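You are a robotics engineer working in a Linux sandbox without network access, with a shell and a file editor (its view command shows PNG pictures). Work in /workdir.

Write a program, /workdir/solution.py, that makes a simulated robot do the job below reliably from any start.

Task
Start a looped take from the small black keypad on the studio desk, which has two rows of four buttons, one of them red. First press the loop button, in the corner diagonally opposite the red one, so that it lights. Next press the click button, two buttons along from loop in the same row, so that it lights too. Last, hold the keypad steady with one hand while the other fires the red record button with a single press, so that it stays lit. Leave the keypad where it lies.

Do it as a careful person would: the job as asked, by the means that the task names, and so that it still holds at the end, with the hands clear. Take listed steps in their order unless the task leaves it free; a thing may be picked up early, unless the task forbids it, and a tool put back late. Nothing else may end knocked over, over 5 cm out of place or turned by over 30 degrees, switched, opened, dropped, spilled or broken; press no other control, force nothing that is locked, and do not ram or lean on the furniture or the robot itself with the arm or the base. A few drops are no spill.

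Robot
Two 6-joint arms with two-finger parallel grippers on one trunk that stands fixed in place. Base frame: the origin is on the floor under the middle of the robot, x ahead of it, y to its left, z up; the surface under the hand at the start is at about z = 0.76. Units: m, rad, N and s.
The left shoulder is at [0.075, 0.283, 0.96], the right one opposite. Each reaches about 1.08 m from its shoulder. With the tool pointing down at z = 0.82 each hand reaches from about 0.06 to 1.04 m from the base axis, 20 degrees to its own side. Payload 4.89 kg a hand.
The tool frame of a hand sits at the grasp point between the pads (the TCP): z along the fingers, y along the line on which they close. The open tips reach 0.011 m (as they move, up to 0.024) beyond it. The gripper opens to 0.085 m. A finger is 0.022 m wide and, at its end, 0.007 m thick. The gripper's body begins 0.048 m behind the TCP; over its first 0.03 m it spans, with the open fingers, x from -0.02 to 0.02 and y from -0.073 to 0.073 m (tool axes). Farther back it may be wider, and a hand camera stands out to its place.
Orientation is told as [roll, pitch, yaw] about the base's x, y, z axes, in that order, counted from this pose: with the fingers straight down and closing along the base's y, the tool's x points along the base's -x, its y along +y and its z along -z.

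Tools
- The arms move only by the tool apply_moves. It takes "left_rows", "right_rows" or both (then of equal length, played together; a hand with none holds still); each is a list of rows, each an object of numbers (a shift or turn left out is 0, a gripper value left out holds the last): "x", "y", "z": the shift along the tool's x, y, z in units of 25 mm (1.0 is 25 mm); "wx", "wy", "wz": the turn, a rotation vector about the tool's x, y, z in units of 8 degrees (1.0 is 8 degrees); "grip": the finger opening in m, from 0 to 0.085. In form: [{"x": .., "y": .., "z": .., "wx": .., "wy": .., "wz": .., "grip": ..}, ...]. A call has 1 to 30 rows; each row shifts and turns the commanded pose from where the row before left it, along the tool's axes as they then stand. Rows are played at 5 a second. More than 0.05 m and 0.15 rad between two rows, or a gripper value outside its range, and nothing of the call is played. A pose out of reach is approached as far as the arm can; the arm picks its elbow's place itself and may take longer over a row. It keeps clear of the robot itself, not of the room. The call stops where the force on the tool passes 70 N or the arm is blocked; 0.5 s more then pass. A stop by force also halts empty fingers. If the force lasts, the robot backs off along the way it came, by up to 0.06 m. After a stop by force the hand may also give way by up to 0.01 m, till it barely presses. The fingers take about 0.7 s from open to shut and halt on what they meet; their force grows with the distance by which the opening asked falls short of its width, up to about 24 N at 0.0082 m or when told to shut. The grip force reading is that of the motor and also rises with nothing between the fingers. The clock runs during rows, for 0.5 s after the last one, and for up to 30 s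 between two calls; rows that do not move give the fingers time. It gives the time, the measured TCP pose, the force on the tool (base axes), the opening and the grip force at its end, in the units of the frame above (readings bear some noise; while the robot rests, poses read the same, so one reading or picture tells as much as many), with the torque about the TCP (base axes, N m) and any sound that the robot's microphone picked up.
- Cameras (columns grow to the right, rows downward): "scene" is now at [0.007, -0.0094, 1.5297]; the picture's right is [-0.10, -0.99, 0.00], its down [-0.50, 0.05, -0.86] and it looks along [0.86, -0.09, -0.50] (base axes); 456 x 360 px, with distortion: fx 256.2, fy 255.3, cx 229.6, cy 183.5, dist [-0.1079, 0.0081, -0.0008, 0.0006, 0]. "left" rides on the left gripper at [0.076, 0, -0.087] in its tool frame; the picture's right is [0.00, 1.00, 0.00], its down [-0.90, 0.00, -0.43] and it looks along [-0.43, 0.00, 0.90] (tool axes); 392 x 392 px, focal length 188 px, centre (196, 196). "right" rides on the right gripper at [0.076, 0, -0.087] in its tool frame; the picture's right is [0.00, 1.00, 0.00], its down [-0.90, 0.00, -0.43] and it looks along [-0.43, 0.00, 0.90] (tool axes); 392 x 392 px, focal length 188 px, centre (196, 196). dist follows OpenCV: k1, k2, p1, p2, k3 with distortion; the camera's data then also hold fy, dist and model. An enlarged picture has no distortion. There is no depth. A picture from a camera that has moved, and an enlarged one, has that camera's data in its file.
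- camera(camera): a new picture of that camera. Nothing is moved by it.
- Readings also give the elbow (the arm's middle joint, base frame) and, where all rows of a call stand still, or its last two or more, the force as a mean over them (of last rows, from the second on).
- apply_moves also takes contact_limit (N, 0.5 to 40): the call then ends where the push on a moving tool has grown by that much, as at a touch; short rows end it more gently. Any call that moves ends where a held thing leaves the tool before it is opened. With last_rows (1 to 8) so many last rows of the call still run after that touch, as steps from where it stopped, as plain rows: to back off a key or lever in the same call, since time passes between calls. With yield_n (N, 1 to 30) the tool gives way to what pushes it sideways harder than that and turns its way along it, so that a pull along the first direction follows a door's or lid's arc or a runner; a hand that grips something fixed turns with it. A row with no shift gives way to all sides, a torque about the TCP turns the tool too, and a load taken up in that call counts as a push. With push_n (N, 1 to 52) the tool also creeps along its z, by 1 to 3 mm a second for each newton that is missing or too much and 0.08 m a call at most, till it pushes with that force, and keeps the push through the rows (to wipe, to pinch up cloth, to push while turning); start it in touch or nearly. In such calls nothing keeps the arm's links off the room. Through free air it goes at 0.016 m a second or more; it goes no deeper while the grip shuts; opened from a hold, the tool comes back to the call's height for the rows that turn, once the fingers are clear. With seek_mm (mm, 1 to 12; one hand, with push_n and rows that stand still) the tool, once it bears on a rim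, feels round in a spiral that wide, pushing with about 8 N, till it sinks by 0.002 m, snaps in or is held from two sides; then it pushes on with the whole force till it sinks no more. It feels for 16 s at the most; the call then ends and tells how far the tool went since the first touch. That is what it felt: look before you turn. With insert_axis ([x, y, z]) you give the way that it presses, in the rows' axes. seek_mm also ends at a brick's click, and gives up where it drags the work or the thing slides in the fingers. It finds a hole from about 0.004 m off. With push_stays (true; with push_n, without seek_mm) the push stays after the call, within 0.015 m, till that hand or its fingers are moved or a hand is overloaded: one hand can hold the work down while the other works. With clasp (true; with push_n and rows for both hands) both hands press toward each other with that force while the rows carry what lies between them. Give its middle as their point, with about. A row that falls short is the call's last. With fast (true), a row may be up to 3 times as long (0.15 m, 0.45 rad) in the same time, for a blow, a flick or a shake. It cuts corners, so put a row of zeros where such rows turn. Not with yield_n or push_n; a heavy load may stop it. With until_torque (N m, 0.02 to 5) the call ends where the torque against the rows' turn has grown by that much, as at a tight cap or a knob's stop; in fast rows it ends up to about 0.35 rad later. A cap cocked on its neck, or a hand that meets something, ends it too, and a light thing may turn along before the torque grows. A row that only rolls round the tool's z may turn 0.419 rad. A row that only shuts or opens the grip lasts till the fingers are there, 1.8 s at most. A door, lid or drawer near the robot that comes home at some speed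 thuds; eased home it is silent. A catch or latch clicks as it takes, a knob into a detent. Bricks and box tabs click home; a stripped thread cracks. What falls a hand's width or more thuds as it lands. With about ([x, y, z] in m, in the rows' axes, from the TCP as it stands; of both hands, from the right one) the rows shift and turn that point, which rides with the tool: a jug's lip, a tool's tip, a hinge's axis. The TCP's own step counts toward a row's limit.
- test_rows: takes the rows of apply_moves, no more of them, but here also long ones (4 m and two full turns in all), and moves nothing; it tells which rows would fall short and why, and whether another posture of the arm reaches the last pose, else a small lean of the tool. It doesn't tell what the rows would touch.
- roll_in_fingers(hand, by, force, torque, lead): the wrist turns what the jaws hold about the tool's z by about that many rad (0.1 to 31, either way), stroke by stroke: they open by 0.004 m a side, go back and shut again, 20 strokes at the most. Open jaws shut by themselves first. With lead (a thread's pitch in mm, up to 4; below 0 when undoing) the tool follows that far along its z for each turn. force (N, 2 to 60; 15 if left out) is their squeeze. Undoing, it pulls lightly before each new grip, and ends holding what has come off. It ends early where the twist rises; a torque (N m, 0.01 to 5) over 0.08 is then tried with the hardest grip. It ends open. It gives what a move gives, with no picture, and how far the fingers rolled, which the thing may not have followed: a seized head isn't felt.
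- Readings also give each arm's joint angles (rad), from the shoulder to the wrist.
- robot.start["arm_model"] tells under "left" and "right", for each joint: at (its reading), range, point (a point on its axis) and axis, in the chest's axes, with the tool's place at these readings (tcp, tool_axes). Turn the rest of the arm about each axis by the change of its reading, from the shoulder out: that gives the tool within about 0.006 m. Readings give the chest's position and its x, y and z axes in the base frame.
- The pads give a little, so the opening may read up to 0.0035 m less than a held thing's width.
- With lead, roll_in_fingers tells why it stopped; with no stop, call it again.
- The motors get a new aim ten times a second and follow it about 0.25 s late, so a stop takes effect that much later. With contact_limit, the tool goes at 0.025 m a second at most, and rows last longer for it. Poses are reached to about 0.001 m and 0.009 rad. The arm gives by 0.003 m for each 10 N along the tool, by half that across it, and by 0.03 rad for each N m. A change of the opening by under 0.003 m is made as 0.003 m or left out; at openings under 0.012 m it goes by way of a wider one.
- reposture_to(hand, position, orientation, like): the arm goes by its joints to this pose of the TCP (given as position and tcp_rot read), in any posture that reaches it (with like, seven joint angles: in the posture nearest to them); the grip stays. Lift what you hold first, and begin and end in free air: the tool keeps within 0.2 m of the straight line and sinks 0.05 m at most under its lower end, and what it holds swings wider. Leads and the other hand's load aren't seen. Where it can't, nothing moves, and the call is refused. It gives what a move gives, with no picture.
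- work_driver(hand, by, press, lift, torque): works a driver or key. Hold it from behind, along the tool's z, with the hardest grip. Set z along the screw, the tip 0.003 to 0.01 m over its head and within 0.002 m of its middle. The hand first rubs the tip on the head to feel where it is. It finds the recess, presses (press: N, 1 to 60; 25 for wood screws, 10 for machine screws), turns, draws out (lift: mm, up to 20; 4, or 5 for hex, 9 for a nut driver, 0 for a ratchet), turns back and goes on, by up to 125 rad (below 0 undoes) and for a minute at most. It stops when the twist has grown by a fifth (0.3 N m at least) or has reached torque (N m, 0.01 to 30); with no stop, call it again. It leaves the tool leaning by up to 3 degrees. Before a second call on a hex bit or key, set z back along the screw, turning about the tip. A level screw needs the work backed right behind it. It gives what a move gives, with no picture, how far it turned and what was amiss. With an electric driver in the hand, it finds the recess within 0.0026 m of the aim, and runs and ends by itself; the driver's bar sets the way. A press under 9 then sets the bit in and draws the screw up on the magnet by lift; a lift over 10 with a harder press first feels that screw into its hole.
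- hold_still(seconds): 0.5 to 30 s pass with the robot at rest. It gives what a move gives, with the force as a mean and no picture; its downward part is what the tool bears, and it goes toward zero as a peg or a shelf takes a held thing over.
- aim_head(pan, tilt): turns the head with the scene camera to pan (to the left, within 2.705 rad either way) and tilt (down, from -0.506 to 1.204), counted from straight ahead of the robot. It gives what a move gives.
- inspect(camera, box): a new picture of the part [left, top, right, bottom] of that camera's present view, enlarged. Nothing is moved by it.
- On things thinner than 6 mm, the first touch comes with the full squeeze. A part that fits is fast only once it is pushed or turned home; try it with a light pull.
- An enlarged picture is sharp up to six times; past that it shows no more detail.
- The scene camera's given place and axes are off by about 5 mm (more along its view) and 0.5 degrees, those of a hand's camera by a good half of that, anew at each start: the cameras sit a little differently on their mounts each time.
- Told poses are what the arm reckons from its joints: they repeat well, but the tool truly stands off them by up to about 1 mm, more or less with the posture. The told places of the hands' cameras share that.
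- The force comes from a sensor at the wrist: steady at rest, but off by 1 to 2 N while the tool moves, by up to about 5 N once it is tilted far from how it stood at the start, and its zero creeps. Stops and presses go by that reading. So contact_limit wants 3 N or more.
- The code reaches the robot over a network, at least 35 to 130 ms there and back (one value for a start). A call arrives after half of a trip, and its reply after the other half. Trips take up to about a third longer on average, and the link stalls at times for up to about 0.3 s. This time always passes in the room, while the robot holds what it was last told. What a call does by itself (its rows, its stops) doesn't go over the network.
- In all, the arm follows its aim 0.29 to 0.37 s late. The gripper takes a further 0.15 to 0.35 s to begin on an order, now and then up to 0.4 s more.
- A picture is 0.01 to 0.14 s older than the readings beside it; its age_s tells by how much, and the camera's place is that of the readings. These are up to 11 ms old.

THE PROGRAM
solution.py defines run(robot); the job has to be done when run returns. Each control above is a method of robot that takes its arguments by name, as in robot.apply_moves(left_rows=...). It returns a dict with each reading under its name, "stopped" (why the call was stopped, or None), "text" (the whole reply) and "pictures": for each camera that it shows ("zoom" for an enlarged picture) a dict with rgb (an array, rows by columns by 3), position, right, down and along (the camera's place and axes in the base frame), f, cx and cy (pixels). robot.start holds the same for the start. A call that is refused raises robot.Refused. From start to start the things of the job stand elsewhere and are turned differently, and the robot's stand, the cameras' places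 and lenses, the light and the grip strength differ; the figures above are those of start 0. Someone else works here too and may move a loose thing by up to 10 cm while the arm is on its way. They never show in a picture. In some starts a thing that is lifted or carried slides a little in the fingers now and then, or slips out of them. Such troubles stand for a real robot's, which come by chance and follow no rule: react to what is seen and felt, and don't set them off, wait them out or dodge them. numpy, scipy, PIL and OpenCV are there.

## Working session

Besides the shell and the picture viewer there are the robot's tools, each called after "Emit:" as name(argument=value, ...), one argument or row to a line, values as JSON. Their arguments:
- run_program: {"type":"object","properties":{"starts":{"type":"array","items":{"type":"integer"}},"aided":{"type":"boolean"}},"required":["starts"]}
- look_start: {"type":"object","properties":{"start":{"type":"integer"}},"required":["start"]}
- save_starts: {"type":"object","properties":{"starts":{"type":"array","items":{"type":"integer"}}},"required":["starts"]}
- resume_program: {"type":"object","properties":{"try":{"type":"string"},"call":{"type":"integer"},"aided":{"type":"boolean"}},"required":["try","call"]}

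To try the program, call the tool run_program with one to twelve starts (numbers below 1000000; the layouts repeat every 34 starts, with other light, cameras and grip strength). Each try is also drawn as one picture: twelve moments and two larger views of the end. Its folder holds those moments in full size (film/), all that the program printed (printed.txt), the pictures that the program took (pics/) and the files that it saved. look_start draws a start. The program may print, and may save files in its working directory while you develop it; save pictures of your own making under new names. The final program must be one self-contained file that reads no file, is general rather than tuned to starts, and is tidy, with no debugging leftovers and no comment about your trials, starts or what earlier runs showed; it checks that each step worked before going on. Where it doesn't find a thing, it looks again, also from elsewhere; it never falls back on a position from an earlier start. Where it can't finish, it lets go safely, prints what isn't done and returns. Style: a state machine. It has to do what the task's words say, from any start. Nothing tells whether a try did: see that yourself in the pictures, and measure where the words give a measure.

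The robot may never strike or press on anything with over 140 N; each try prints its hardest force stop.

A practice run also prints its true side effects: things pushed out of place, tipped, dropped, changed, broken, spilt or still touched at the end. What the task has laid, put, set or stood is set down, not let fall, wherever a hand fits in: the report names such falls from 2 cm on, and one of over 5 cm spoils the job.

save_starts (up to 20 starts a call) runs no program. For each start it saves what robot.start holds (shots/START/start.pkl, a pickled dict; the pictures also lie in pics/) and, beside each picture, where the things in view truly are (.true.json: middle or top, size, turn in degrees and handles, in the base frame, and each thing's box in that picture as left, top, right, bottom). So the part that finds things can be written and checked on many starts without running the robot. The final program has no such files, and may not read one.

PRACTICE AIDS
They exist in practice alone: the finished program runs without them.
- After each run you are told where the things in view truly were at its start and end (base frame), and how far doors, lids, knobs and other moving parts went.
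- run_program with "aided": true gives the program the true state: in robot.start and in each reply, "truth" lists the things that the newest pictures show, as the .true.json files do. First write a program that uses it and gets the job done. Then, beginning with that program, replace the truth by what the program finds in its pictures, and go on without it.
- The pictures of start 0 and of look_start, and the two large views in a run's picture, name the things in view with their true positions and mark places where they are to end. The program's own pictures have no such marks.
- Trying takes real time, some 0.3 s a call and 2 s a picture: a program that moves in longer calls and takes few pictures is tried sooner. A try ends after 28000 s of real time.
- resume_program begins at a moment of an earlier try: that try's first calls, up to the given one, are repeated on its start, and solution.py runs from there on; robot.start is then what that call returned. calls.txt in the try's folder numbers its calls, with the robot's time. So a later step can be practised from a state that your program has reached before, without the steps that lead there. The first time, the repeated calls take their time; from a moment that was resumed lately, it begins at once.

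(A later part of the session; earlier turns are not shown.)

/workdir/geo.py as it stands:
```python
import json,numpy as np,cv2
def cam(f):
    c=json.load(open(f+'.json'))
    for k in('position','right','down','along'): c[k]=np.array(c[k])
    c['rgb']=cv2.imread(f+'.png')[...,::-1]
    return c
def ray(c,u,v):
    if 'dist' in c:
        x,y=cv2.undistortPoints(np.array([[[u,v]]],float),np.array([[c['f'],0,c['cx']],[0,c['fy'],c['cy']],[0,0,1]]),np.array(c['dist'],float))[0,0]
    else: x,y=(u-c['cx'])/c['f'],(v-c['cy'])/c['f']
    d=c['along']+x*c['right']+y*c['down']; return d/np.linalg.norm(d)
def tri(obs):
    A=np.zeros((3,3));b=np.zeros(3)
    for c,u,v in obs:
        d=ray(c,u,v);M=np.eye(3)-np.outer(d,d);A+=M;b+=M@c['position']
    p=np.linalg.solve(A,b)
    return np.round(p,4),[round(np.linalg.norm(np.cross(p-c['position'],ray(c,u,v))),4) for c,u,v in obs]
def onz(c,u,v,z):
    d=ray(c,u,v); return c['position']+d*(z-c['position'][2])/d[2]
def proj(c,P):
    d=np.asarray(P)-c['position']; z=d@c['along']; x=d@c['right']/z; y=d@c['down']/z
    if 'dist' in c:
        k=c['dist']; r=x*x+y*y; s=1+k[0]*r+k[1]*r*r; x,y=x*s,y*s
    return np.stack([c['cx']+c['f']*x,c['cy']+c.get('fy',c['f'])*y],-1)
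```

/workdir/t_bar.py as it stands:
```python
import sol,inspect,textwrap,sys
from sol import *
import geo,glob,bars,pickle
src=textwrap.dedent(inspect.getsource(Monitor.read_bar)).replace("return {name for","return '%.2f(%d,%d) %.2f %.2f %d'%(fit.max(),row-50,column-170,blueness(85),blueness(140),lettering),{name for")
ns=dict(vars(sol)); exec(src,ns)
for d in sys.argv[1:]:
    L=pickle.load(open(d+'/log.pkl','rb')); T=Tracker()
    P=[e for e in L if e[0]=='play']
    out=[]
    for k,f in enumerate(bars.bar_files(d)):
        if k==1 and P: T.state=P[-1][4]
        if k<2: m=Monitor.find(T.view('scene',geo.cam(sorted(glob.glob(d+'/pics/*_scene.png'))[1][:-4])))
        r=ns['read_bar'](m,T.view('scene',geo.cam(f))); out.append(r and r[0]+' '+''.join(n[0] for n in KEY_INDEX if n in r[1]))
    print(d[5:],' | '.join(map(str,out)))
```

View /tmp/a.png

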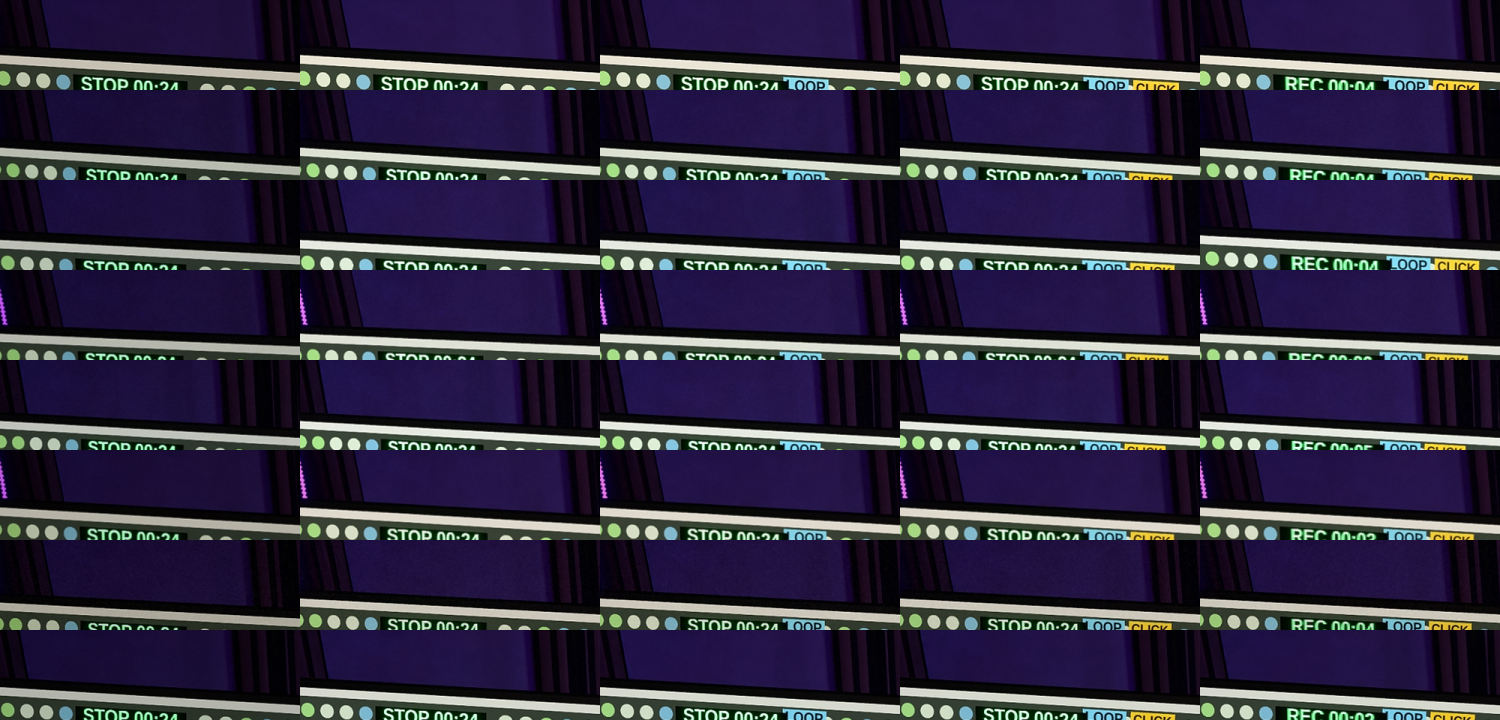

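View /workdir/runs/011_start106/film.png

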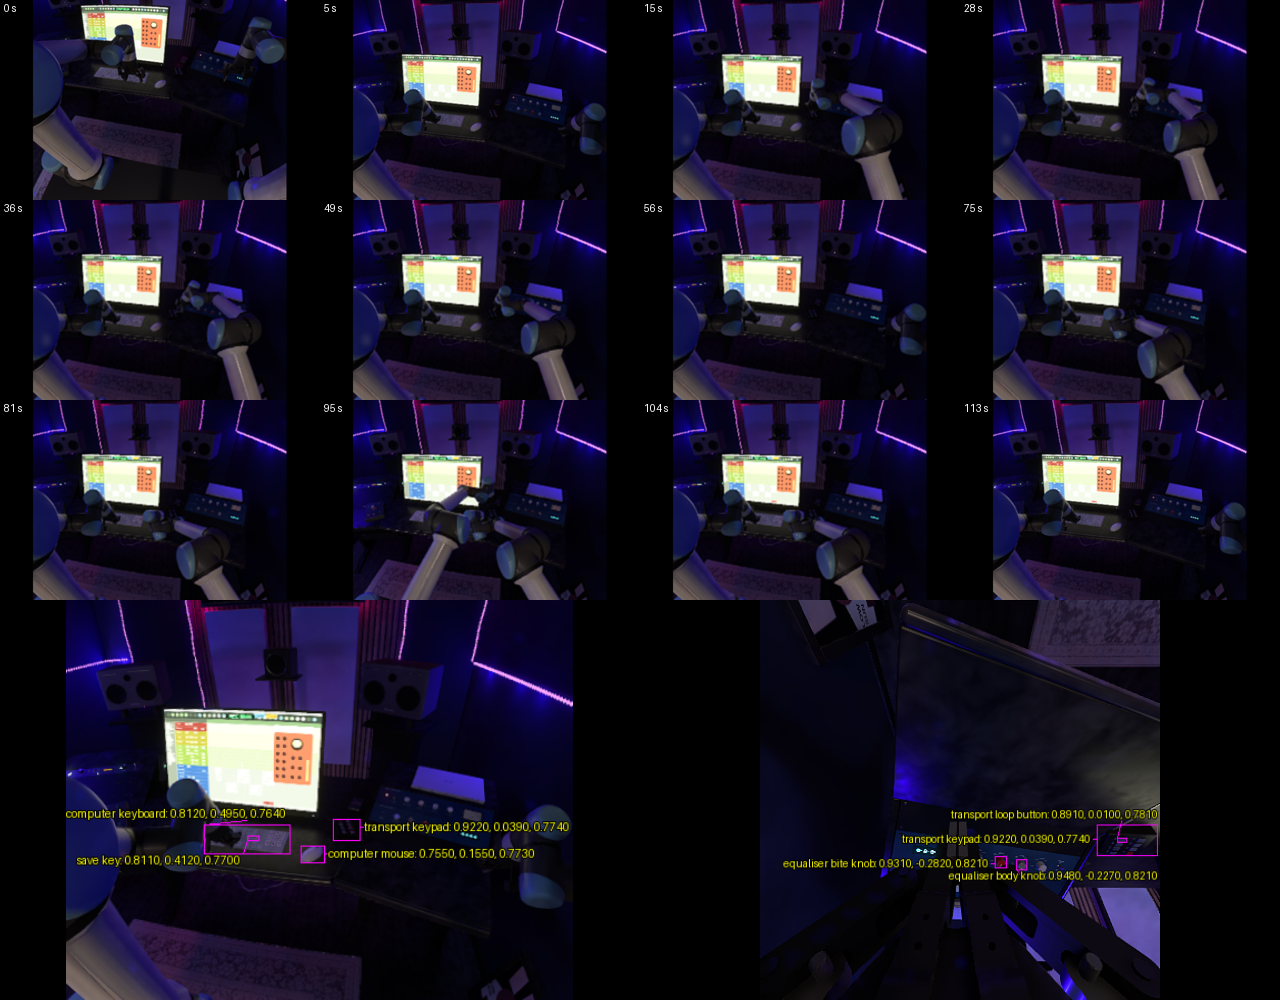

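Emit:
run_program(
  starts=[209,212,216,218,219,221,222,223,224],
  aided=true,
)

```text
start 209: the program ran to its end; ended at 120 s after 55 calls; force stops 0; side effects: none; picture: runs/012_start209/film.png
truly, at the start (base frame, m): transport keypad middle [0.909, 0.076, 0.774], turned 6.0 degrees; keyboard arrow right key middle [0.763, 0.365, 0.77], slid to -0.0 (shut 0.0, open 0.002); keyboard arrow down key middle [0.763, 0.389, 0.77], slid to -0.0 (shut 0.0, open 0.002); keyboard number pad point key middle [0.785, 0.316, 0.77], slid to -0.0 (shut 0.0, open 0.002); keyboard number pad 0 key middle [0.786, 0.34, 0.77], slid to -0.0 (shut 0.0, open 0.002); keyboard number pad plus key middle [0.785, 0.292, 0.77], slid to -0.0 (shut 0.0, open 0.002); keyboard arrow left key middle [0.764, 0.413, 0.77], slid to -0.0 (shut 0.0, open 0.002); keyboard arrow up key middle [0.787, 0.388, 0.77], slid to -0.0 (shut 0.0, open 0.002); keyboard number pad 2 key middle [0.809, 0.316, 0.77], slid to -0.0 (shut 0.0, open 0.002); keyboard number pad 1 key middle [0.809, 0.34, 0.77], slid to -0.0 (shut 0.0, open 0.002); keyboard number pad 3 key middle [0.808, 0.292, 0.77], slid to -0.0 (shut 0.0, open 0.002); undo key middle [0.764, 0.461, 0.77], slid to -0.0 (shut 0.0, open 0.002); computer mouse middle [0.755, 0.155, 0.773], turned -125.0 degrees; save key middle [0.811, 0.412, 0.77], slid to -0.0 (shut 0.0, open 0.002); keyboard number pad 5 key middle [0.832, 0.315, 0.77], slid to -0.0 (shut 0.0, open 0.002); keyboard number pad 4 key middle [0.832, 0.339, 0.77], slid to -0.0 (shut 0.0, open 0.002)
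truly, at the end (base frame, m): transport loop button middle [0.872, 0.055, 0.781], slid to -0.0 (shut 0.0, open 0.003); transport click button middle [0.924, 0.06, 0.781], slid to -0.0 (shut 0.0, open 0.003); transport keypad middle [0.909, 0.076, 0.774], turned 6.0 degrees; transport record button middle [0.946, 0.098, 0.787], slid to -0.0 (shut 0.0, open 0.003); save key middle [0.811, 0.412, 0.77], slid to -0.0 (shut 0.0, open 0.002); computer keyboard middle [0.812, 0.495, 0.764], turned -91.0 degrees; computer mouse middle [0.755, 0.155, 0.773], turned -125.0 degrees; equaliser air knob middle [0.914, -0.338, 0.821], turned to 135.0 degrees (shut 0.0, open 270.0); equaliser bite knob middle [0.931, -0.282, 0.821], turned to 135.0 degrees (shut 0.0, open 270.0); equaliser body knob middle [0.948, -0.227, 0.821], turned to 135.0 degrees (shut 0.0, open 270.0); transport rewind button middle [0.868, 0.09, 0.787], slid to -0.0 (shut 0.0, open 0.003)
truly, parts that move: keyboard arrow right key slides from 0 (shut) to 2 (open) mm: -0 at the start, -0 to -0 on the way, -0 at the end; keyboard arrow down key slides from 0 (shut) to 2 (open) mm: -0 at the start, -0 to -0 on the way, -0 at the end; keyboard number pad point key slides from 0 (shut) to 2 (open) mm: -0 at the start, -0 to -0 on the way, -0 at the end; keyboard number pad 0 key slides from 0 (shut) to 2 (open) mm: -0 at the start, -0 to -0 on the way, -0 at the end; keyboard number pad plus key slides from 0 (shut) to 2 (open) mm: -0 at the start, -0 to -0 on the way, -0 at the end; keyboard arrow left key slides from 0 (shut) to 2 (open) mm: -0 at the start, -0 to -0 on the way, -0 at the end; keyboard arrow up key slides from 0 (shut) to 2 (open) mm: -0 at the start, -0 to -0 on the way, -0 at the end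; keyboard number pad 2 key slides from 0 (shut) to 2 (open) mm: -0 at the start, -0 to -0 on the way, -0 at the end
The looped take is running.

start 212: the program ran to its end; ended at 118 s after 55 calls; force stops 0; side effects: none; picture: runs/012_start212/film.png
truly, at the start (base frame, m): transport loop button middle [0.883, 0.055, 0.781], slid to -0.0 (shut 0.0, open 0.003); transport click button middle [0.931, 0.035, 0.781], slid to -0.0 (shut 0.0, open 0.003); transport keypad middle [0.926, 0.056, 0.774], turned -22.0 degrees; keyboard arrow right key middle [0.763, 0.365, 0.77], slid to -0.0 (shut 0.0, open 0.002); keyboard arrow down key middle [0.763, 0.389, 0.77], slid to -0.0 (shut 0.0, open 0.002); keyboard arrow left key middle [0.764, 0.413, 0.77], slid to -0.0 (shut 0.0, open 0.002); keyboard arrow up key middle [0.787, 0.388, 0.77], slid to -0.0 (shut 0.0, open 0.002); keyboard number pad 0 key middle [0.786, 0.34, 0.77], slid to -0.0 (shut 0.0, open 0.002); undo key middle [0.764, 0.461, 0.77], slid to -0.0 (shut 0.0, open 0.002); keyboard number pad point key middle [0.785, 0.316, 0.77], slid to -0.0 (shut 0.0, open 0.002); keyboard number pad plus key middle [0.785, 0.292, 0.77], slid to -0.0 (shut 0.0, open 0.002); keyboard number pad 1 key middle [0.809, 0.34, 0.77], slid to -0.0 (shut 0.0, open 0.002); keyboard star key middle [0.788, 0.46, 0.77], slid to -0.0 (shut 0.0, open 0.002); keyboard number pad 2 key middle [0.809, 0.316, 0.77], slid to -0.0 (shut 0.0, open 0.002); save key middle [0.811, 0.412, 0.77], slid to -0.0 (shut 0.0, open 0.002); keyboard number pad 3 key middle [0.808, 0.292, 0.77], slid to -0.0 (shut 0.0, open 0.002)
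truly, at the end (base frame, m): transport loop button middle [0.884, 0.055, 0.781], slid to -0.0 (shut 0.0, open 0.003); transport click button middle [0.932, 0.036, 0.781], slid to -0.0 (shut 0.0, open 0.003); transport keypad middle [0.927, 0.057, 0.774], turned -22.0 degrees; transport record button middle [0.97, 0.058, 0.787], slid to -0.0 (shut 0.0, open 0.003); save key middle [0.811, 0.412, 0.77], slid to -0.0 (shut 0.0, open 0.002); computer keyboard middle [0.812, 0.495, 0.764], turned -91.0 degrees; computer mouse middle [0.755, 0.155, 0.773], turned -125.0 degrees; equaliser air knob middle [0.914, -0.338, 0.821], turned to 135.0 degrees (shut 0.0, open 270.0); equaliser bite knob middle [0.931, -0.282, 0.821], turned to 135.0 degrees (shut 0.0, open 270.0); compressor makeup knob middle [0.981, -0.385, 0.866], turned to 0.0 degrees (shut 0.0, open 270.0); equaliser body knob middle [0.948, -0.227, 0.821], turned to 135.0 degrees (shut 0.0, open 270.0); compressor attack dial middle [0.999, -0.328, 0.866], turned to 0.0 degrees (shut 0.0, open 180.0)
truly, parts that move: transport loop button slides from 0 (shut) to 3 (open) mm: -0 at the start, -0 to -0 on the way, -0 at the end; transport click button slides from 0 (shut) to 3 (open) mm: -0 at the start, -0 to -0 on the way, -0 at the end; keyboard arrow right key slides from 0 (shut) to 2 (open) mm: -0 at the start, -0 to -0 on the way, -0 at the end; keyboard arrow down key slides from 0 (shut) to 2 (open) mm: -0 at the start, -0 to -0 on the way, -0 at the end; keyboard arrow left key slides from 0 (shut) to 2 (open) mm: -0 at the start, -0 to -0 on the way, -0 at the end; keyboard arrow up key slides from 0 (shut) to 2 (open) mm: -0 at the start, -0 to -0 on the way, -0 at the end; keyboard number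 pad 0 key slides from 0 (shut) to 2 (open) mm: -0 at the start, -0 to -0 on the way, -0 at the end; undo key slides from 0 (shut) to 2 (open) mm: -0 at the start, -0 to -0 on the way, -0 at the end
The looped take is running.

start 216: the program ran to its end; ended at 108 s after 55 calls; force stops 0; side effects: none; picture: runs/012_start216/film.png
truly, at the start (base frame, m): transport click button middle [0.872, 0.007, 0.781], slid to -0.0 (shut 0.0, open 0.003); transport keypad middle [0.891, 0.017, 0.774], turned -101.0 degrees; transport record button middle [0.901, -0.025, 0.787], slid to -0.0 (shut 0.0, open 0.003); keyboard arrow right key middle [0.763, 0.315, 0.77], slid to -0.0 (shut 0.0, open 0.002); keyboard arrow down key middle [0.763, 0.339, 0.77], slid to -0.0 (shut 0.0, open 0.002); keyboard arrow left key middle [0.764, 0.363, 0.77], slid to -0.0 (shut 0.0, open 0.002); keyboard number pad 0 key middle [0.786, 0.29, 0.77], slid to -0.0 (shut 0.0, open 0.002); keyboard number pad point key middle [0.785, 0.266, 0.77], slid to -0.0 (shut 0.0, open 0.002); keyboard number pad plus key middle [0.785, 0.242, 0.77], slid to -0.0 (shut 0.0, open 0.002); keyboard arrow up key middle [0.787, 0.338, 0.77], slid to -0.0 (shut 0.0, open 0.002); keyboard number pad 1 key middle [0.809, 0.29, 0.77], slid to -0.0 (shut 0.0, open 0.002); keyboard number pad 2 key middle [0.809, 0.266, 0.77], slid to -0.0 (shut 0.0, open 0.002); undo key middle [0.764, 0.411, 0.77], slid to -0.0 (shut 0.0, open 0.002); keyboard number pad 3 key middle [0.808, 0.242, 0.77], slid to -0.0 (shut 0.0, open 0.002); save key middle [0.811, 0.362, 0.77], slid to -0.0 (shut 0.0, open 0.002); keyboard star key middle [0.788, 0.41, 0.77], slid to -0.0 (shut 0.0, open 0.002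)
truly, at the end (base frame, m): transport loop button middle [0.883, 0.058, 0.781], slid to -0.0 (shut 0.0, open 0.003); transport click button middle [0.873, 0.007, 0.781], slid to -0.0 (shut 0.0, open 0.003); transport keypad middle [0.892, 0.016, 0.774], turned -101.0 degrees; transport record button middle [0.902, -0.025, 0.787], slid to -0.0 (shut 0.0, open 0.003); undo key middle [0.764, 0.411, 0.77], slid to -0.0 (shut 0.0, open 0.002); computer keyboard middle [0.812, 0.445, 0.764], turned -91.0 degrees; keyboard number pad 3 key middle [0.808, 0.242, 0.77], slid to -0.0 (shut 0.0, open 0.002); computer mouse middle [0.755, 0.105, 0.773], turned -125.0 degrees; equaliser body knob middle [0.948, -0.277, 0.821], turned to 135.0 degrees (shut 0.0, open 270.0); equaliser bass knob middle [0.965, -0.221, 0.821], turned to 135.0 degrees (shut 0.0, open 270.0)
truly, parts that move: transport click button slides from 0 (shut) to 3 (open) mm: -0 at the start, -0 to -0 on the way, -0 at the end; transport record button slides from 0 (shut) to 3 (open) mm: -0 at the start, -0 to -0 on the way, -0 at the end; keyboard arrow right key slides from 0 (shut) to 2 (open) mm: -0 at the start, -0 to -0 on the way, -0 at the end; keyboard arrow down key slides from 0 (shut) to 2 (open) mm: -0 at the start, -0 to -0 on the way, -0 at the end; keyboard arrow left key slides from 0 (shut) to 2 (open) mm: -0 at the start, -0 to -0 on the way, -0 at the end; keyboard number pad 0 key slides from 0 (shut) to 2 (open) mm: -0 at the start, -0 to -0 on the way, -0 at the end; keyboard number pad point key slides from 0 (shut) to 2 (open) mm: -0 at the start, -0 to -0 on the way, -0 at the end; keyboard number pad plus key slides from 0 (shut) to 2 (open) mm: -0 at the start, -0 to -0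 on the way, -0 at the end
The looped take is running.

start 218: the program ran to its end; ended at 108 s after 53 calls; force stops 0; side effects: none; picture: runs/012_start218/film.png
truly, at the start (base frame, m): transport keypad middle [0.969, 0.039, 0.774], turned 14.0 degrees; keyboard arrow right key middle [0.763, 0.365, 0.77], slid to -0.0 (shut 0.0, open 0.002); keyboard number pad plus key middle [0.785, 0.292, 0.77], slid to -0.0 (shut 0.0, open 0.002); keyboard number pad point key middle [0.785, 0.316, 0.77], slid to -0.0 (shut 0.0, open 0.002); keyboard number pad 0 key middle [0.786, 0.34, 0.77], slid to -0.0 (shut 0.0, open 0.002); keyboard arrow down key middle [0.763, 0.389, 0.77], slid to -0.0 (shut 0.0, open 0.002); keyboard number pad 3 key middle [0.808, 0.292, 0.77], slid to -0.0 (shut 0.0, open 0.002); keyboard number pad 2 key middle [0.809, 0.316, 0.77], slid to -0.0 (shut 0.0, open 0.002); keyboard arrow left key middle [0.764, 0.413, 0.77], slid to -0.0 (shut 0.0, open 0.002); keyboard arrow up key middle [0.787, 0.388, 0.77], slid to -0.0 (shut 0.0, open 0.002); keyboard number pad 1 key middle [0.809, 0.34, 0.77], slid to -0.0 (shut 0.0, open 0.002); computer mouse middle [0.755, 0.155, 0.773], turned -125.0 degrees; keyboard number pad 6 key middle [0.831, 0.291, 0.77], slid to -0.0 (shut 0.0, open 0.002); keyboard number pad 5 key middle [0.832, 0.315, 0.77], slid to -0.0 (shut 0.0, open 0.002); keyboard number pad 4 key middle [0.832, 0.339, 0.77], slid to -0.0 (shut 0.0, open 0.002); save key middle [0.811, 0.412, 0.77], slid to -0.0 (shut 0.0, open 0.002)
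truly, at the end (base frame, m): transport loop button middle [0.935, 0.013, 0.781], slid to -0.0 (shut 0.0, open 0.003); transport click button middle [0.986, 0.025, 0.781], slid to -0.0 (shut 0.0, open 0.003); transport keypad middle [0.969, 0.039, 0.774], turned 14.0 degrees; computer keyboard middle [0.812, 0.495, 0.764], turned -91.0 degrees; computer mouse middle [0.755, 0.155, 0.773], turned -125.0 degrees; equaliser bite knob middle [0.931, -0.282, 0.821], turned to 135.0 degrees (shut 0.0, open 270.0); equaliser body knob middle [0.948, -0.227, 0.821], turned to 135.0 degrees (shut 0.0, open 270.0)
truly, parts that move: keyboard arrow right key slides from 0 (shut) to 2 (open) mm: -0 at the start, -0 to -0 on the way, -0 at the end; keyboard number pad plus key slides from 0 (shut) to 2 (open) mm: -0 at the start, -0 to -0 on the way, -0 at the end; keyboard number pad point key slides from 0 (shut) to 2 (open) mm: -0 at the start, -0 to -0 on the way, -0 at the end; keyboard number pad 0 key slides from 0 (shut) to 2 (open) mm: -0 at the start, -0 to -0 on the way, -0 at the end; keyboard arrow down key slides from 0 (shut) to 2 (open) mm: -0 at the start, -0 to -0 on the way, -0 at the end; keyboard number pad 3 key slides from 0 (shut) to 2 (open) mm: -0 at the start, -0 to -0 on the way, -0 at the end; keyboard number pad 2 key slides from 0 (shut) to 2 (open) mm: -0 at the start, -0 to -0 on the way, -0 at the end; keyboard arrow left key slides from 0 (shut) to 2 (open) mm: -0 at the start, -0 to -0 on the way, -0 at the end
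The looped take is running.

start 219: the program ran to its end; ended at 109 s after 59 calls; force stops 0; side effects: none; picture: runs/012_start219/film.png
truly, at the start (base frame, m): transport click button middle [0.976, 0.002, 0.781], slid to -0.0 (shut 0.0, open 0.003); transport keypad middle [0.957, -0.008, 0.774], turned 82.0 degrees; transport record button middle [0.944, 0.033, 0.787], slid to -0.0 (shut 0.0, open 0.003); keyboard arrow left key middle [0.764, 0.363, 0.77], slid to -0.0 (shut 0.0, open 0.002); keyboard arrow down key middle [0.763, 0.339, 0.77], slid to -0.0 (shut 0.0, open 0.002); keyboard arrow right key middle [0.763, 0.315, 0.77], slid to -0.0 (shut 0.0, open 0.002); undo key middle [0.764, 0.411, 0.77], slid to -0.0 (shut 0.0, open 0.002); keyboard arrow up key middle [0.787, 0.338, 0.77], slid to -0.0 (shut 0.0, open 0.002); keyboard star key middle [0.788, 0.41, 0.77], slid to -0.0 (shut 0.0, open 0.002); save key middle [0.811, 0.362, 0.77], slid to -0.0 (shut 0.0, open 0.002); keyboard number pad 0 key middle [0.786, 0.29, 0.77], slid to -0.0 (shut 0.0, open 0.002); keyboard question mark key middle [0.788, 0.434, 0.77], slid to -0.0 (shut 0.0, open 0.002); keyboard hash key middle [0.811, 0.41, 0.77], slid to -0.0 (shut 0.0, open 0.002); keyboard number pad point key middle [0.785, 0.266, 0.77], slid to -0.0 (shut 0.0, open 0.002); keyboard number pad 1 key middle [0.809, 0.29, 0.77], slid to -0.0 (shut 0.0, open 0.002); keyboard stroke key middle [0.833, 0.361, 0.77], slid to -0.0 (shut 0.0, open 0.002)
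truly, at the end (base frame, m): transport loop button middle [0.969, -0.049, 0.781], slid to -0.0 (shut 0.0, open 0.003); transport click button middle [0.976, 0.002, 0.781], slid to -0.0 (shut 0.0, open 0.003); transport keypad middle [0.957, -0.008, 0.774], turned 82.0 degrees; undo key middle [0.764, 0.411, 0.77], slid to -0.0 (shut 0.0, open 0.002); save key middle [0.811, 0.362, 0.77], slid to -0.0 (shut 0.0, open 0.002); computer keyboard middle [0.812, 0.445, 0.764], turned -91.0 degrees; computer mouse middle [0.755, 0.105, 0.773], turned -125.0 degrees
truly, parts that move: transport click button slides from 0 (shut) to 3 (open) mm: -0 at the start, -0 to -0 on the way, -0 at the end; transport record button slides from 0 (shut) to 3 (open) mm: -0 at the start, -0 to -0 on the way, -0 at the end; keyboard arrow left key slides from 0 (shut) to 2 (open) mm: -0 at the start, -0 to -0 on the way, -0 at the end; keyboard arrow down key slides from 0 (shut) to 2 (open) mm: -0 at the start, -0 to -0 on the way, -0 at the end; keyboard arrow right key slides from 0 (shut) to 2 (open) mm: -0 at the start, -0 to -0 on the way, -0 at the end; undo key slides from 0 (shut) to 2 (open) mm: -0 at the start, -0 to -0 on the way, -0 at the end; keyboard arrow up key slides from 0 (shut) to 2 (open) mm: -0 at the start, -0 to -0 on the way, -0 at the end; keyboard star key slides from 0 (shut) to 2 (open) mm: -0 at the start, -0 to -0 on the way, -0 at the end
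The looped take is running.

start 221: the program ran to its end; ended at 117 s after 55 calls; force stops 0; side effects: none; picture: runs/012_start221/film.png
truly, at the start (base frame, m): transport loop button middle [0.876, 0.16, 0.781], slid to -0.0 (shut 0.0, open 0.003); transport click button middle [0.869, 0.108, 0.781], slid to -0.0 (shut 0.0, open 0.003); transport keypad middle [0.888, 0.119, 0.774], turned -98.0 degrees; transport record button middle [0.901, 0.078, 0.787], slid to -0.0 (shut 0.0, open 0.003); computer mouse middle [0.755, 0.155, 0.773], turned -125.0 degrees; keyboard number pad plus key middle [0.785, 0.292, 0.77], slid to -0.0 (shut 0.0, open 0.002); keyboard arrow right key middle [0.763, 0.365, 0.77], slid to -0.0 (shut 0.0, open 0.002); keyboard number pad point key middle [0.785, 0.316, 0.77], slid to -0.0 (shut 0.0, open 0.002); keyboard number pad 0 key middle [0.786, 0.34, 0.77], slid to -0.0 (shut 0.0, open 0.002); keyboard arrow down key middle [0.763, 0.389, 0.77], slid to -0.0 (shut 0.0, open 0.002); keyboard number pad 3 key middle [0.808, 0.292, 0.77], slid to -0.0 (shut 0.0, open 0.002); keyboard number pad 2 key middle [0.809, 0.316, 0.77], slid to -0.0 (shut 0.0, open 0.002); keyboard arrow left key middle [0.764, 0.413, 0.77], slid to -0.0 (shut 0.0, open 0.002); keyboard arrow up key middle [0.787, 0.388, 0.77], slid to -0.0 (shut 0.0, open 0.002); keyboard number pad 1 key middle [0.809, 0.34, 0.77], slid to -0.0 (shut 0.0, open 0.002); keyboard number pad 6 key middle [0.831, 0.291, 0.77], slid to -0.0 (shut 0.0, open 0.002)
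truly, at the end (base frame, m): transport loop button middle [0.877, 0.16, 0.781], slid to -0.0 (shut 0.0, open 0.003); transport click button middle [0.87, 0.108, 0.781], slid to -0.0 (shut 0.0, open 0.003); transport keypad middle [0.889, 0.119, 0.774], turned -98.0 degrees; transport record button middle [0.901, 0.077, 0.787], slid to -0.0 (shut 0.0, open 0.003); keyboard number pad 0 key middle [0.786, 0.34, 0.77], slid to -0.0 (shut 0.0, open 0.002); keyboard number pad 2 key middle [0.809, 0.316, 0.77], slid to -0.0 (shut 0.0, open 0.002); keyboard number pad 3 key middle [0.808, 0.292, 0.77], slid to -0.0 (shut 0.0, open 0.002); computer keyboard middle [0.812, 0.495, 0.764], turned -91.0 degrees; computer mouse middle [0.755, 0.155, 0.773], turned -125.0 degrees; equaliser bite knob middle [0.931, -0.282, 0.821], turned to 135.0 degrees (shut 0.0, open 270.0); equaliser body knob middle [0.948, -0.227, 0.821], turned to 135.0 degrees (shut 0.0, open 270.0); transport mark button middle [0.873, 0.134, 0.781], slid to -0.0 (shut 0.0, open 0.003); transport rewind button middle [0.912, 0.155, 0.787], slid to -0.0 (shut 0.0, open 0.003); transport stop button middle [0.908, 0.129, 0.787], slid to -0.0 (shut 0.0, open 0.003); transport bounce button middle [0.866, 0.083, 0.781], slid to -0.0 (shut 0.0, open 0.003)
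truly, parts that move: transport loop button slides from 0 (shut) to 3 (open) mm: -0 at the start, -0 to -0 on the way, -0 at the end; transport click button slides from 0 (shut) to 3 (open) mm: -0 at the start, -0 to -0 on the way, -0 at the end; transport record button slides from 0 (shut) to 3 (open) mm: -0 at the start, -0 to -0 on the way, -0 at the end; keyboard number pad plus key slides from 0 (shut) to 2 (open) mm: -0 at the start, -0 to -0 on the way, -0 at the end; keyboard arrow right key slides from 0 (shut) to 2 (open) mm: -0 at the start, -0 to -0 on the way, -0 at the end; keyboard number pad point key slides from 0 (shut) to 2 (open) mm: -0 at the start, -0 to -0 on the way, -0 at the end; keyboard number pad 0 key slides from 0 (shut) to 2 (open) mm: -0 at the start, -0 to -0 on the way, -0 at the end; keyboard arrow down key slides from 0 (shut) to 2 (open) mm: -0 at the start, -0 to -0 on the way, -0 at the end
The looped take is running.

start 222: the program ran to its end; ended at 121 s after 55 calls; force stops 0; side effects: none; picture: runs/012_start222/film.png
truly, at the start (base frame, m): transport keypad middle [0.904, 0.047, 0.774], turned 25.0 degrees; keyboard arrow right key middle [0.763, 0.365, 0.77], slid to -0.0 (shut 0.0, open 0.002); keyboard number pad plus key middle [0.785, 0.292, 0.77], slid to -0.0 (shut 0.0, open 0.002); keyboard number pad point key middle [0.785, 0.316, 0.77], slid to -0.0 (shut 0.0, open 0.002); keyboard arrow down key middle [0.763, 0.389, 0.77], slid to -0.0 (shut 0.0, open 0.002); keyboard number pad 0 key middle [0.786, 0.34, 0.77], slid to -0.0 (shut 0.0, open 0.002); computer mouse middle [0.755, 0.155, 0.773], turned -125.0 degrees; keyboard arrow left key middle [0.764, 0.413, 0.77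], slid to -0.0 (shut 0.0, open 0.002); keyboard number pad 3 key middle [0.808, 0.292, 0.77], slid to -0.0 (shut 0.0, open 0.002); keyboard number pad 2 key middle [0.809, 0.316, 0.77], slid to -0.0 (shut 0.0, open 0.002); keyboard arrow up key middle [0.787, 0.388, 0.77], slid to -0.0 (shut 0.0, open 0.002); keyboard number pad 1 key middle [0.809, 0.34, 0.77], slid to -0.0 (shut 0.0, open 0.002); keyboard number pad 6 key middle [0.831, 0.291, 0.77], slid to -0.0 (shut 0.0, open 0.002); keyboard number pad 5 key middle [0.832, 0.315, 0.77], slid to -0.0 (shut 0.0, open 0.002); keyboard number pad 4 key middle [0.832, 0.339, 0.77], slid to -0.0 (shut 0.0, open 0.002); save key middle [0.811, 0.412, 0.77], slid to -0.0 (shut 0.0, open 0.002)
truly, at the end (base frame, m): transport loop button middle [0.876, 0.015, 0.781], slid to -0.0 (shut 0.0, open 0.003); transport click button middle [0.923, 0.037, 0.781], slid to -0.0 (shut 0.0, open 0.003); transport keypad middle [0.904, 0.047, 0.774], turned 25.0 degrees; computer keyboard middle [0.812, 0.495, 0.764], turned -91.0 degrees; computer mouse middle [0.755, 0.155, 0.773], turned -125.0 degrees; equaliser bite knob middle [0.931, -0.282, 0.821], turned to 135.0 degrees (shut 0.0, open 270.0); equaliser body knob middle [0.948, -0.227, 0.821], turned to 135.0 degrees (shut 0.0, open 270.0)
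truly, parts that move: keyboard arrow right key slides from 0 (shut) to 2 (open) mm: -0 at the start, -0 to -0 on the way, -0 at the end; keyboard number pad plus key slides from 0 (shut) to 2 (open) mm: -0 at the start, -0 to -0 on the way, -0 at the end; keyboard number pad point key slides from 0 (shut) to 2 (open) mm: -0 at the start, -0 to -0 on the way, -0 at the end; keyboard arrow down key slides from 0 (shut) to 2 (open) mm: -0 at the start, -0 to -0 on the way, -0 at the end; keyboard number pad 0 key slides from 0 (shut) to 2 (open) mm: -0 at the start, -0 to -0 on the way, -0 at the end; keyboard arrow left key slides from 0 (shut) to 2 (open) mm: -0 at the start, -0 to -0 on the way, -0 at the end; keyboard number pad 3 key slides from 0 (shut) to 2 (open) mm: -0 at the start, -0 to -0 on the way, -0 at the end; keyboard number pad 2 key slides from 0 (shut) to 2 (open) mm: -0 at the start, -0 to -0 on the way, -0 at the end
The looped take is running.

start 223: the program ran to its end; ended at 117 s after 56 calls; force stops 0; side effects: none; picture: runs/012_start223/film.png
truly, at the start (base frame, m): transport loop button middle [0.95, 0.074, 0.781], slid to -0.0 (shut 0.0, open 0.003); transport keypad middle [0.975, 0.039, 0.774], turned -79.0 degrees; computer mouse middle [0.755, 0.155, 0.773], turned -125.0 degrees; keyboard arrow right key middle [0.763, 0.365, 0.77], slid to -0.0 (shut 0.0, open 0.002); keyboard number pad plus key middle [0.785, 0.292, 0.77], slid to -0.0 (shut 0.0, open 0.002); keyboard number pad point key middle [0.785, 0.316, 0.77], slid to -0.0 (shut 0.0, open 0.002); keyboard arrow down key middle [0.763, 0.389, 0.77], slid to -0.0 (shut 0.0, open 0.002); equaliser air knob middle [0.914, -0.338, 0.821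], turned to 135.0 degrees (shut 0.0, open 270.0); keyboard number pad 0 key middle [0.786, 0.34, 0.77], slid to -0.0 (shut 0.0, open 0.002); equaliser bite knob middle [0.931, -0.282, 0.821], turned to 135.0 degrees (shut 0.0, open 270.0); keyboard arrow left key middle [0.764, 0.413, 0.77], slid to -0.0 (shut 0.0, open 0.002); keyboard number pad 3 key middle [0.808, 0.292, 0.77], slid to -0.0 (shut 0.0, open 0.002); keyboard number pad 2 key middle [0.809, 0.316, 0.77], slid to -0.0 (shut 0.0, open 0.002); keyboard arrow up key middle [0.787, 0.388, 0.77], slid to -0.0 (shut 0.0, open 0.002); equaliser body knob middle [0.948, -0.227, 0.821], turned to 135.0 degrees (shut 0.0, open 270.0); keyboard number pad 1 key middle [0.809, 0.34, 0.77], slid to -0.0 (shut 0.0, open 0.002)
truly, at the end (base frame, m): transport loop button middle [0.951, 0.074, 0.781], slid to -0.0 (shut 0.0, open 0.003); transport click button middle [0.961, 0.023, 0.781], slid to -0.0 (shut 0.0, open 0.003); transport keypad middle [0.975, 0.039, 0.774], turned -79.0 degrees; transport record button middle [1.0, 0.004, 0.787], slid to -0.0 (shut 0.0, open 0.003); save key middle [0.811, 0.412, 0.77], slid to -0.0 (shut 0.0, open 0.002); computer keyboard middle [0.812, 0.495, 0.764], turned -91.0 degrees; computer mouse middle [0.755, 0.155, 0.773], turned -125.0 degrees; equaliser air knob middle [0.914, -0.338, 0.821], turned to 135.0 degrees (shut 0.0, open 270.0); equaliser bite knob middle [0.931, -0.282, 0.821], turned to 135.0 degrees (shut 0.0, open 270.0); compressor makeup knob middle [0.981, -0.385, 0.866], turned to 0.0 degrees (shut 0.0, open 270.0); equaliser body knob middle [0.948, -0.227, 0.821], turned to 135.0 degrees (shut 0.0, open 270.0); compressor attack dial middle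 [0.999, -0.328, 0.866], turned to 0.0 degrees (shut 0.0, open 180.0)
truly, parts that move: transport loop button slides from 0 (shut) to 3 (open) mm: -0 at the start, -0 to -0 on the way, -0 at the end; keyboard arrow right key slides from 0 (shut) to 2 (open) mm: -0 at the start, -0 to -0 on the way, -0 at the end; keyboard number pad plus key slides from 0 (shut) to 2 (open) mm: -0 at the start, -0 to -0 on the way, -0 at the end; keyboard number pad point key slides from 0 (shut) to 2 (open) mm: -0 at the start, -0 to -0 on the way, -0 at the end; keyboard arrow down key slides from 0 (shut) to 2 (open) mm: -0 at the start, -0 to -0 on the way, -0 at the end; equaliser air knob turns from 0 (shut) to 270 (open) degrees: 135 at the start, 135 to 135 on the way, 135 at the end; keyboard number pad 0 key slides from 0 (shut) to 2 (open) mm: -0 at the start, -0 to -0 on the way, -0 at the end; equaliser bite knob turns from 0 (shut) to 270 (open) degrees: 135 at the start, 135 to 135 on the way, 135 at the end
The looped take is running.

start 224: the program ran to its end; ended at 101 s after 55 calls; force stops 0; side effects: none; picture: runs/012_start224/film.png
truly, at the start (base frame, m): transport click button middle [0.973, 0.005, 0.781], slid to -0.0 (shut 0.0, open 0.003); transport keypad middle [0.994, 0.012, 0.774], turned -110.0 degrees; transport record button middle [0.998, -0.031, 0.787], slid to -0.0 (shut 0.0, open 0.003); computer mouse middle [0.805, 0.105, 0.773], turned -125.0 degrees; keyboard number pad plus key middle [0.835, 0.242, 0.77], slid to -0.0 (shut 0.0, open 0.002); keyboard arrow right key middle [0.813, 0.315, 0.77], slid to -0.0 (shut 0.0, open 0.002); keyboard number pad point key middle [0.835, 0.266, 0.77], slid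 to -0.0 (shut 0.0, open 0.002); keyboard arrow down key middle [0.813, 0.339, 0.77], slid to -0.0 (shut 0.0, open 0.002); equaliser bite knob middle [0.981, -0.332, 0.821], turned to 135.0 degrees (shut 0.0, open 270.0); keyboard number pad 0 key middle [0.836, 0.29, 0.77], slid to -0.0 (shut 0.0, open 0.002); equaliser air knob middle [0.964, -0.388, 0.821], turned to 135.0 degrees (shut 0.0, open 270.0); equaliser body knob middle [0.998, -0.277, 0.821], turned to 135.0 degrees (shut 0.0, open 270.0); keyboard number pad 3 key middle [0.858, 0.242, 0.77], slid to -0.0 (shut 0.0, open 0.002); keyboard arrow left key middle [0.814, 0.363, 0.77], slid to -0.0 (shut 0.0, open 0.002); keyboard number pad 2 key middle [0.859, 0.266, 0.77], slid to -0.0 (shut 0.0, open 0.002); keyboard arrow up key middle [0.837, 0.338, 0.77], slid to -0.0 (shut 0.0, open 0.002)
truly, at the end (base frame, m): transport loop button middle [0.991, 0.054, 0.781], slid to -0.0 (shut 0.0, open 0.003); transport click button middle [0.974, 0.005, 0.781], slid to -0.0 (shut 0.0, open 0.003); transport keypad middle [0.994, 0.012, 0.774], turned -110.0 degrees; transport record button middle [0.999, -0.031, 0.787], slid to -0.0 (shut 0.0, open 0.003); undo key middle [0.814, 0.411, 0.77], slid to -0.0 (shut 0.0, open 0.002); save key middle [0.861, 0.362, 0.77], slid to -0.0 (shut 0.0, open 0.002); computer keyboard middle [0.862, 0.445, 0.764], turned -91.0 degrees; computer mouse middle [0.805, 0.105, 0.773], turned -125.0 degrees; equaliser air knob middle [0.964, -0.388, 0.821], turned to 135.0 degrees (shut 0.0, open 270.0); equaliser bite knob middle [0.981, -0.332, 0.821], turned to 135.0 degrees (shut 0.0, open 270.0); equaliser body knob middle [0.998, -0.277, 0.821], turned to 135.0 degrees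 (shut 0.0, open 270.0)
truly, parts that move: transport click button slides from 0 (shut) to 3 (open) mm: -0 at the start, -0 to -0 on the way, -0 at the end; transport record button slides from 0 (shut) to 3 (open) mm: -0 at the start, -0 to -0 on the way, -0 at the end; keyboard number pad plus key slides from 0 (shut) to 2 (open) mm: -0 at the start, -0 to -0 on the way, -0 at the end; keyboard arrow right key slides from 0 (shut) to 2 (open) mm: -0 at the start, -0 to -0 on the way, -0 at the end; keyboard number pad point key slides from 0 (shut) to 2 (open) mm: -0 at the start, -0 to -0 on the way, -0 at the end; keyboard arrow down key slides from 0 (shut) to 2 (open) mm: -0 at the start, -0 to -0 on the way, -0 at the end; equaliser bite knob turns from 0 (shut) to 270 (open) degrees: 135 at the start, 135 to 135 on the way, 135 at the end; keyboard number pad 0 key slides from 0 (shut) to 2 (open) mm: -0 at the start, -0 to -0 on the way, -0 at the end
The looped take is running.
```

```bash
cd /workdir; for d in runs/012_*; do echo -n "$d "; grep -c '!!' $d/dev.txt | tr '\n' ' '; grep 'bar ' $d/dev.txt | tr -d '\n' | sed 's/  bar//g'; echo; grep sight $d/dev.txt | tail -n +5 | awk '{printf "%s/%s ", $3, $4}'; echo; grep sight $d/dev.txt | tail -n +5 | sed 's/.*ERR//' | tr -d '\n' | tr -s ' '; echo; done; python3 t_bar.py runs/012_* | tail -20
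```

```text
runs/012_start209 0  set() set() {'loop'} {'loop', 'click'} {'loop', 'click', 'record'}
right/01234567 right/0123567 right/01234567 right/134567 left/01234567 left/0123567 right/0123567 right/23 
 [-1.1 0.6 0.2] [-1. 0.6 0.3] [-0.9 0.7 0.3] [-1. 0.7 0.4] [-0.7 0.8 0.3] [-0.7 0.9 0.3] [-0.7 0.8 0.3] [-0.7 0.8 0.3]
runs/012_start212 0  set() set() {'loop'} {'click', 'loop'} {'click', 'loop', 'record'}
right/01234567 right/1234567 right/234567 right/367 left/01234567 left/0123567 right/01234567 right/01456 
 [ 0.3 0. -0.6] [ 0.3 0. -0.6] [ 0.3 0.1 -0.6] [ 0.3 0.1 -0.6] [-0.5 0.2 -0.6] [-0.5 0.3 -0.6] [-0.4 0.4 -0.6] [-0.4 0.5 -0.6]
runs/012_start216 0  set() set() {'loop'} {'loop', 'click'} {'record', 'loop', 'click'}
left/01234567 left/1234567 left/01234567 left/01345 left/01234567 left/01234567 right/01234567 right/0123456 
 [0.5 0.4 0.2] [0.5 0.5 0.1] [0.5 0.5 0.1] [0.4 0.5 0.1] [-0.4 0.5 0.1] [-0.4 0.6 0.1] [-0.3 1.4 -0.1] [-0.3 1.4 -0.1]
runs/012_start218 0  set() set() {'loop'} {'click', 'loop'} {'click', 'record', 'loop'}
left/01234567 left/1234567 left/01234567 left/3567 right/01234567 right/01234567 left/01234567 left/0123456 
 [-0.4 1.6 -0.1] [-0.3 1.7 -0.1] [-0.3 1.7 -0.1] [-0.3 1.7 -0.1] [-0.1 1.6 0. ] [-0.1 1.6 0. ] [-0.1 1.5 0. ] [-0.1 1.5 0. ]
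runs/012_start219 0  set() set() {'loop'} {'loop', 'click'} {'loop', 'record', 'click'}
left/01234567 left/01234567 left/01234 left/False scene/01234567 left/01234567 left/0145 right/01234567 right/0123467 left/01234567 left/0123456 
 [-4. 0.6 0.5] [-1. 0.6 0.5] [-0.8 0.5 0.6] [-0.8 0.5 0.6] [-0.8 0.5 0.6] [-0.7 0.3 0.7] [-0.6 0.2 0.7] [-0.2 0. 0.5] [-0.2 0. 0.4] [-0.2 -0.1 0.4] [-0.1 -0.2 0.4]
runs/012_start221 0  set() set() {'loop'} {'click', 'loop'} {'click', 'record', 'loop'}
left/01234567 left/123567 left/01234567 left/012345 left/01234567 left/01234567 right/01234567 right/0123456 
 [-0.8 -0.9 -0. ] [-0.9 -0.9 -0.1] [-0.8 -0.8 -0.1] [-0.8 -0.7 -0.1] [-0.7 -0.5 -0.1] [-0.6 -0.4 -0.1] [-0.4 -0.5 -0.1] [-0.4 -0.5 -0.1]
runs/012_start222 0  set() set() {'loop'} {'loop', 'click'} {'record', 'loop', 'click'}
right/01234567 right/012367 right/01234567 right/134567 right/01234567 right/0123567 left/01234567 left/0123456 
 [-0.5 1.1 0.6] [-0.6 1.1 0.7] [-0.4 1.1 0.6] [-0.4 1.1 0.6] [-0.5 1.2 0.4] [-0.5 1.2 0.4] [-0.5 1.2 0.4] [-0.5 1.2 0.4]
runs/012_start223 0  set() set() {'loop'} {'loop', 'click'} {'loop', 'record', 'click'}
left/01234567 left/1234567 left/234567 left/367 left/01234567 left/01234567 right/01234567 right/1234567 
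 [-1. -0.4 0. ] [-1. -0.4 -0. ] [-0.9 -0.4 -0. ] [-0.8 -0.3 -0. ] [-0.8 -0.3 -0.1] [-0.9 -0.3 -0.1] [-1. -0.3 -0.2] [-1. -0.3 -0.2]
runs/012_start224 0  set() set() {'loop'} {'loop', 'click'} {'record', 'loop', 'click'}
left/01234567 left/1234567 left/01234567 left/34567 left/01234567 left/01234567 right/01234567 right/012456 
 [0.2 0.3 0.5] [0.2 0.3 0.5] [0.2 0.2 0.5] [0.3 0.2 0.5] [0.2 0.2 0.5] [0.1 0.2 0.5] [0.3 0.1 0.4] [0.3 0.1 0.4]
012_start209 0.77(-1,-30) -0.00 0.06 109  | 0.82(-1,-29) -0.00 0.05 109  | 0.82(-1,-29) 0.30 0.05 110 l | 0.83(-1,-29) 0.30 -0.62 109 lc | 0.83(-1,-29) 0.31 -0.61 101 lcr
012_start212 0.74(-4,-54) 0.07 -0.02 114  | 0.83(-1,-29) -0.00 0.05 109  | 0.82(-1,-29) 0.31 0.05 109 l | 0.82(-1,-29) 0.31 -0.65 109 lc | 0.82(-1,-29) 0.31 -0.65 100 lcr
012_start216 0.80(0,-29) 0.00 0.06 109  | 0.84(0,-29) 0.00 0.06 109  | 0.84(0,-29) 0.26 0.06 109 l | 0.84(0,-29) 0.27 -0.56 110 lc | 0.85(0,-29) 0.27 -0.57 101 lcr
012_start218 0.76(-3,-32) 0.00 0.04 110  | 0.81(0,-28) -0.00 0.06 109  | 0.81(0,-28) 0.30 0.06 109 l | 0.80(0,-28) 0.30 -0.60 109 lc | 0.81(0,-28) 0.30 -0.60 100 lcr
012_start219 0.78(2,-27) -0.00 0.07 109  | 0.77(0,-28) -0.00 0.06 109  | 0.77(0,-28) 0.32 0.06 109 l | 0.77(0,-28) 0.32 -0.68 109 lc | 0.78(0,-28) 0.32 -0.68 100 lcr
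012_start221 0.78(0,-28) 0.00 0.06 109  | 0.83(1,-29) 0.00 0.06 109  | 0.84(1,-29) 0.30 0.06 109 l | 0.84(1,-29) 0.30 -0.61 109 lc | 0.83(1,-29) 0.30 -0.61 101 lcr
012_start222 0.74(6,-27) 0.00 0.04 108  | 0.83(1,-28) -0.00 0.06 109  | 0.84(1,-29) 0.28 0.05 109 l | 0.84(1,-28) 0.28 -0.55 110 lc | 0.83(1,-28) 0.28 -0.54 100 lcr
012_start223 0.76(-2,-52) 0.06 -0.02 114  | 0.85(0,-28) -0.00 0.06 109  | 0.85(0,-28) 0.28 0.06 109 l | 0.85(0,-28) 0.28 -0.54 109 lc | 0.85(0,-28) 0.28 -0.54 100 lcr
012_start224 0.69(-8,-31) 0.00 0.02 109  | 0.84(-1,-29) -0.00 0.05 109  | 0.83(-1,-29) 0.28 0.05 109 l | 0.83(-1,-29) 0.28 -0.58 109 lc | 0.84(-1,-29) 0.28 -0.58 101 lcr
```

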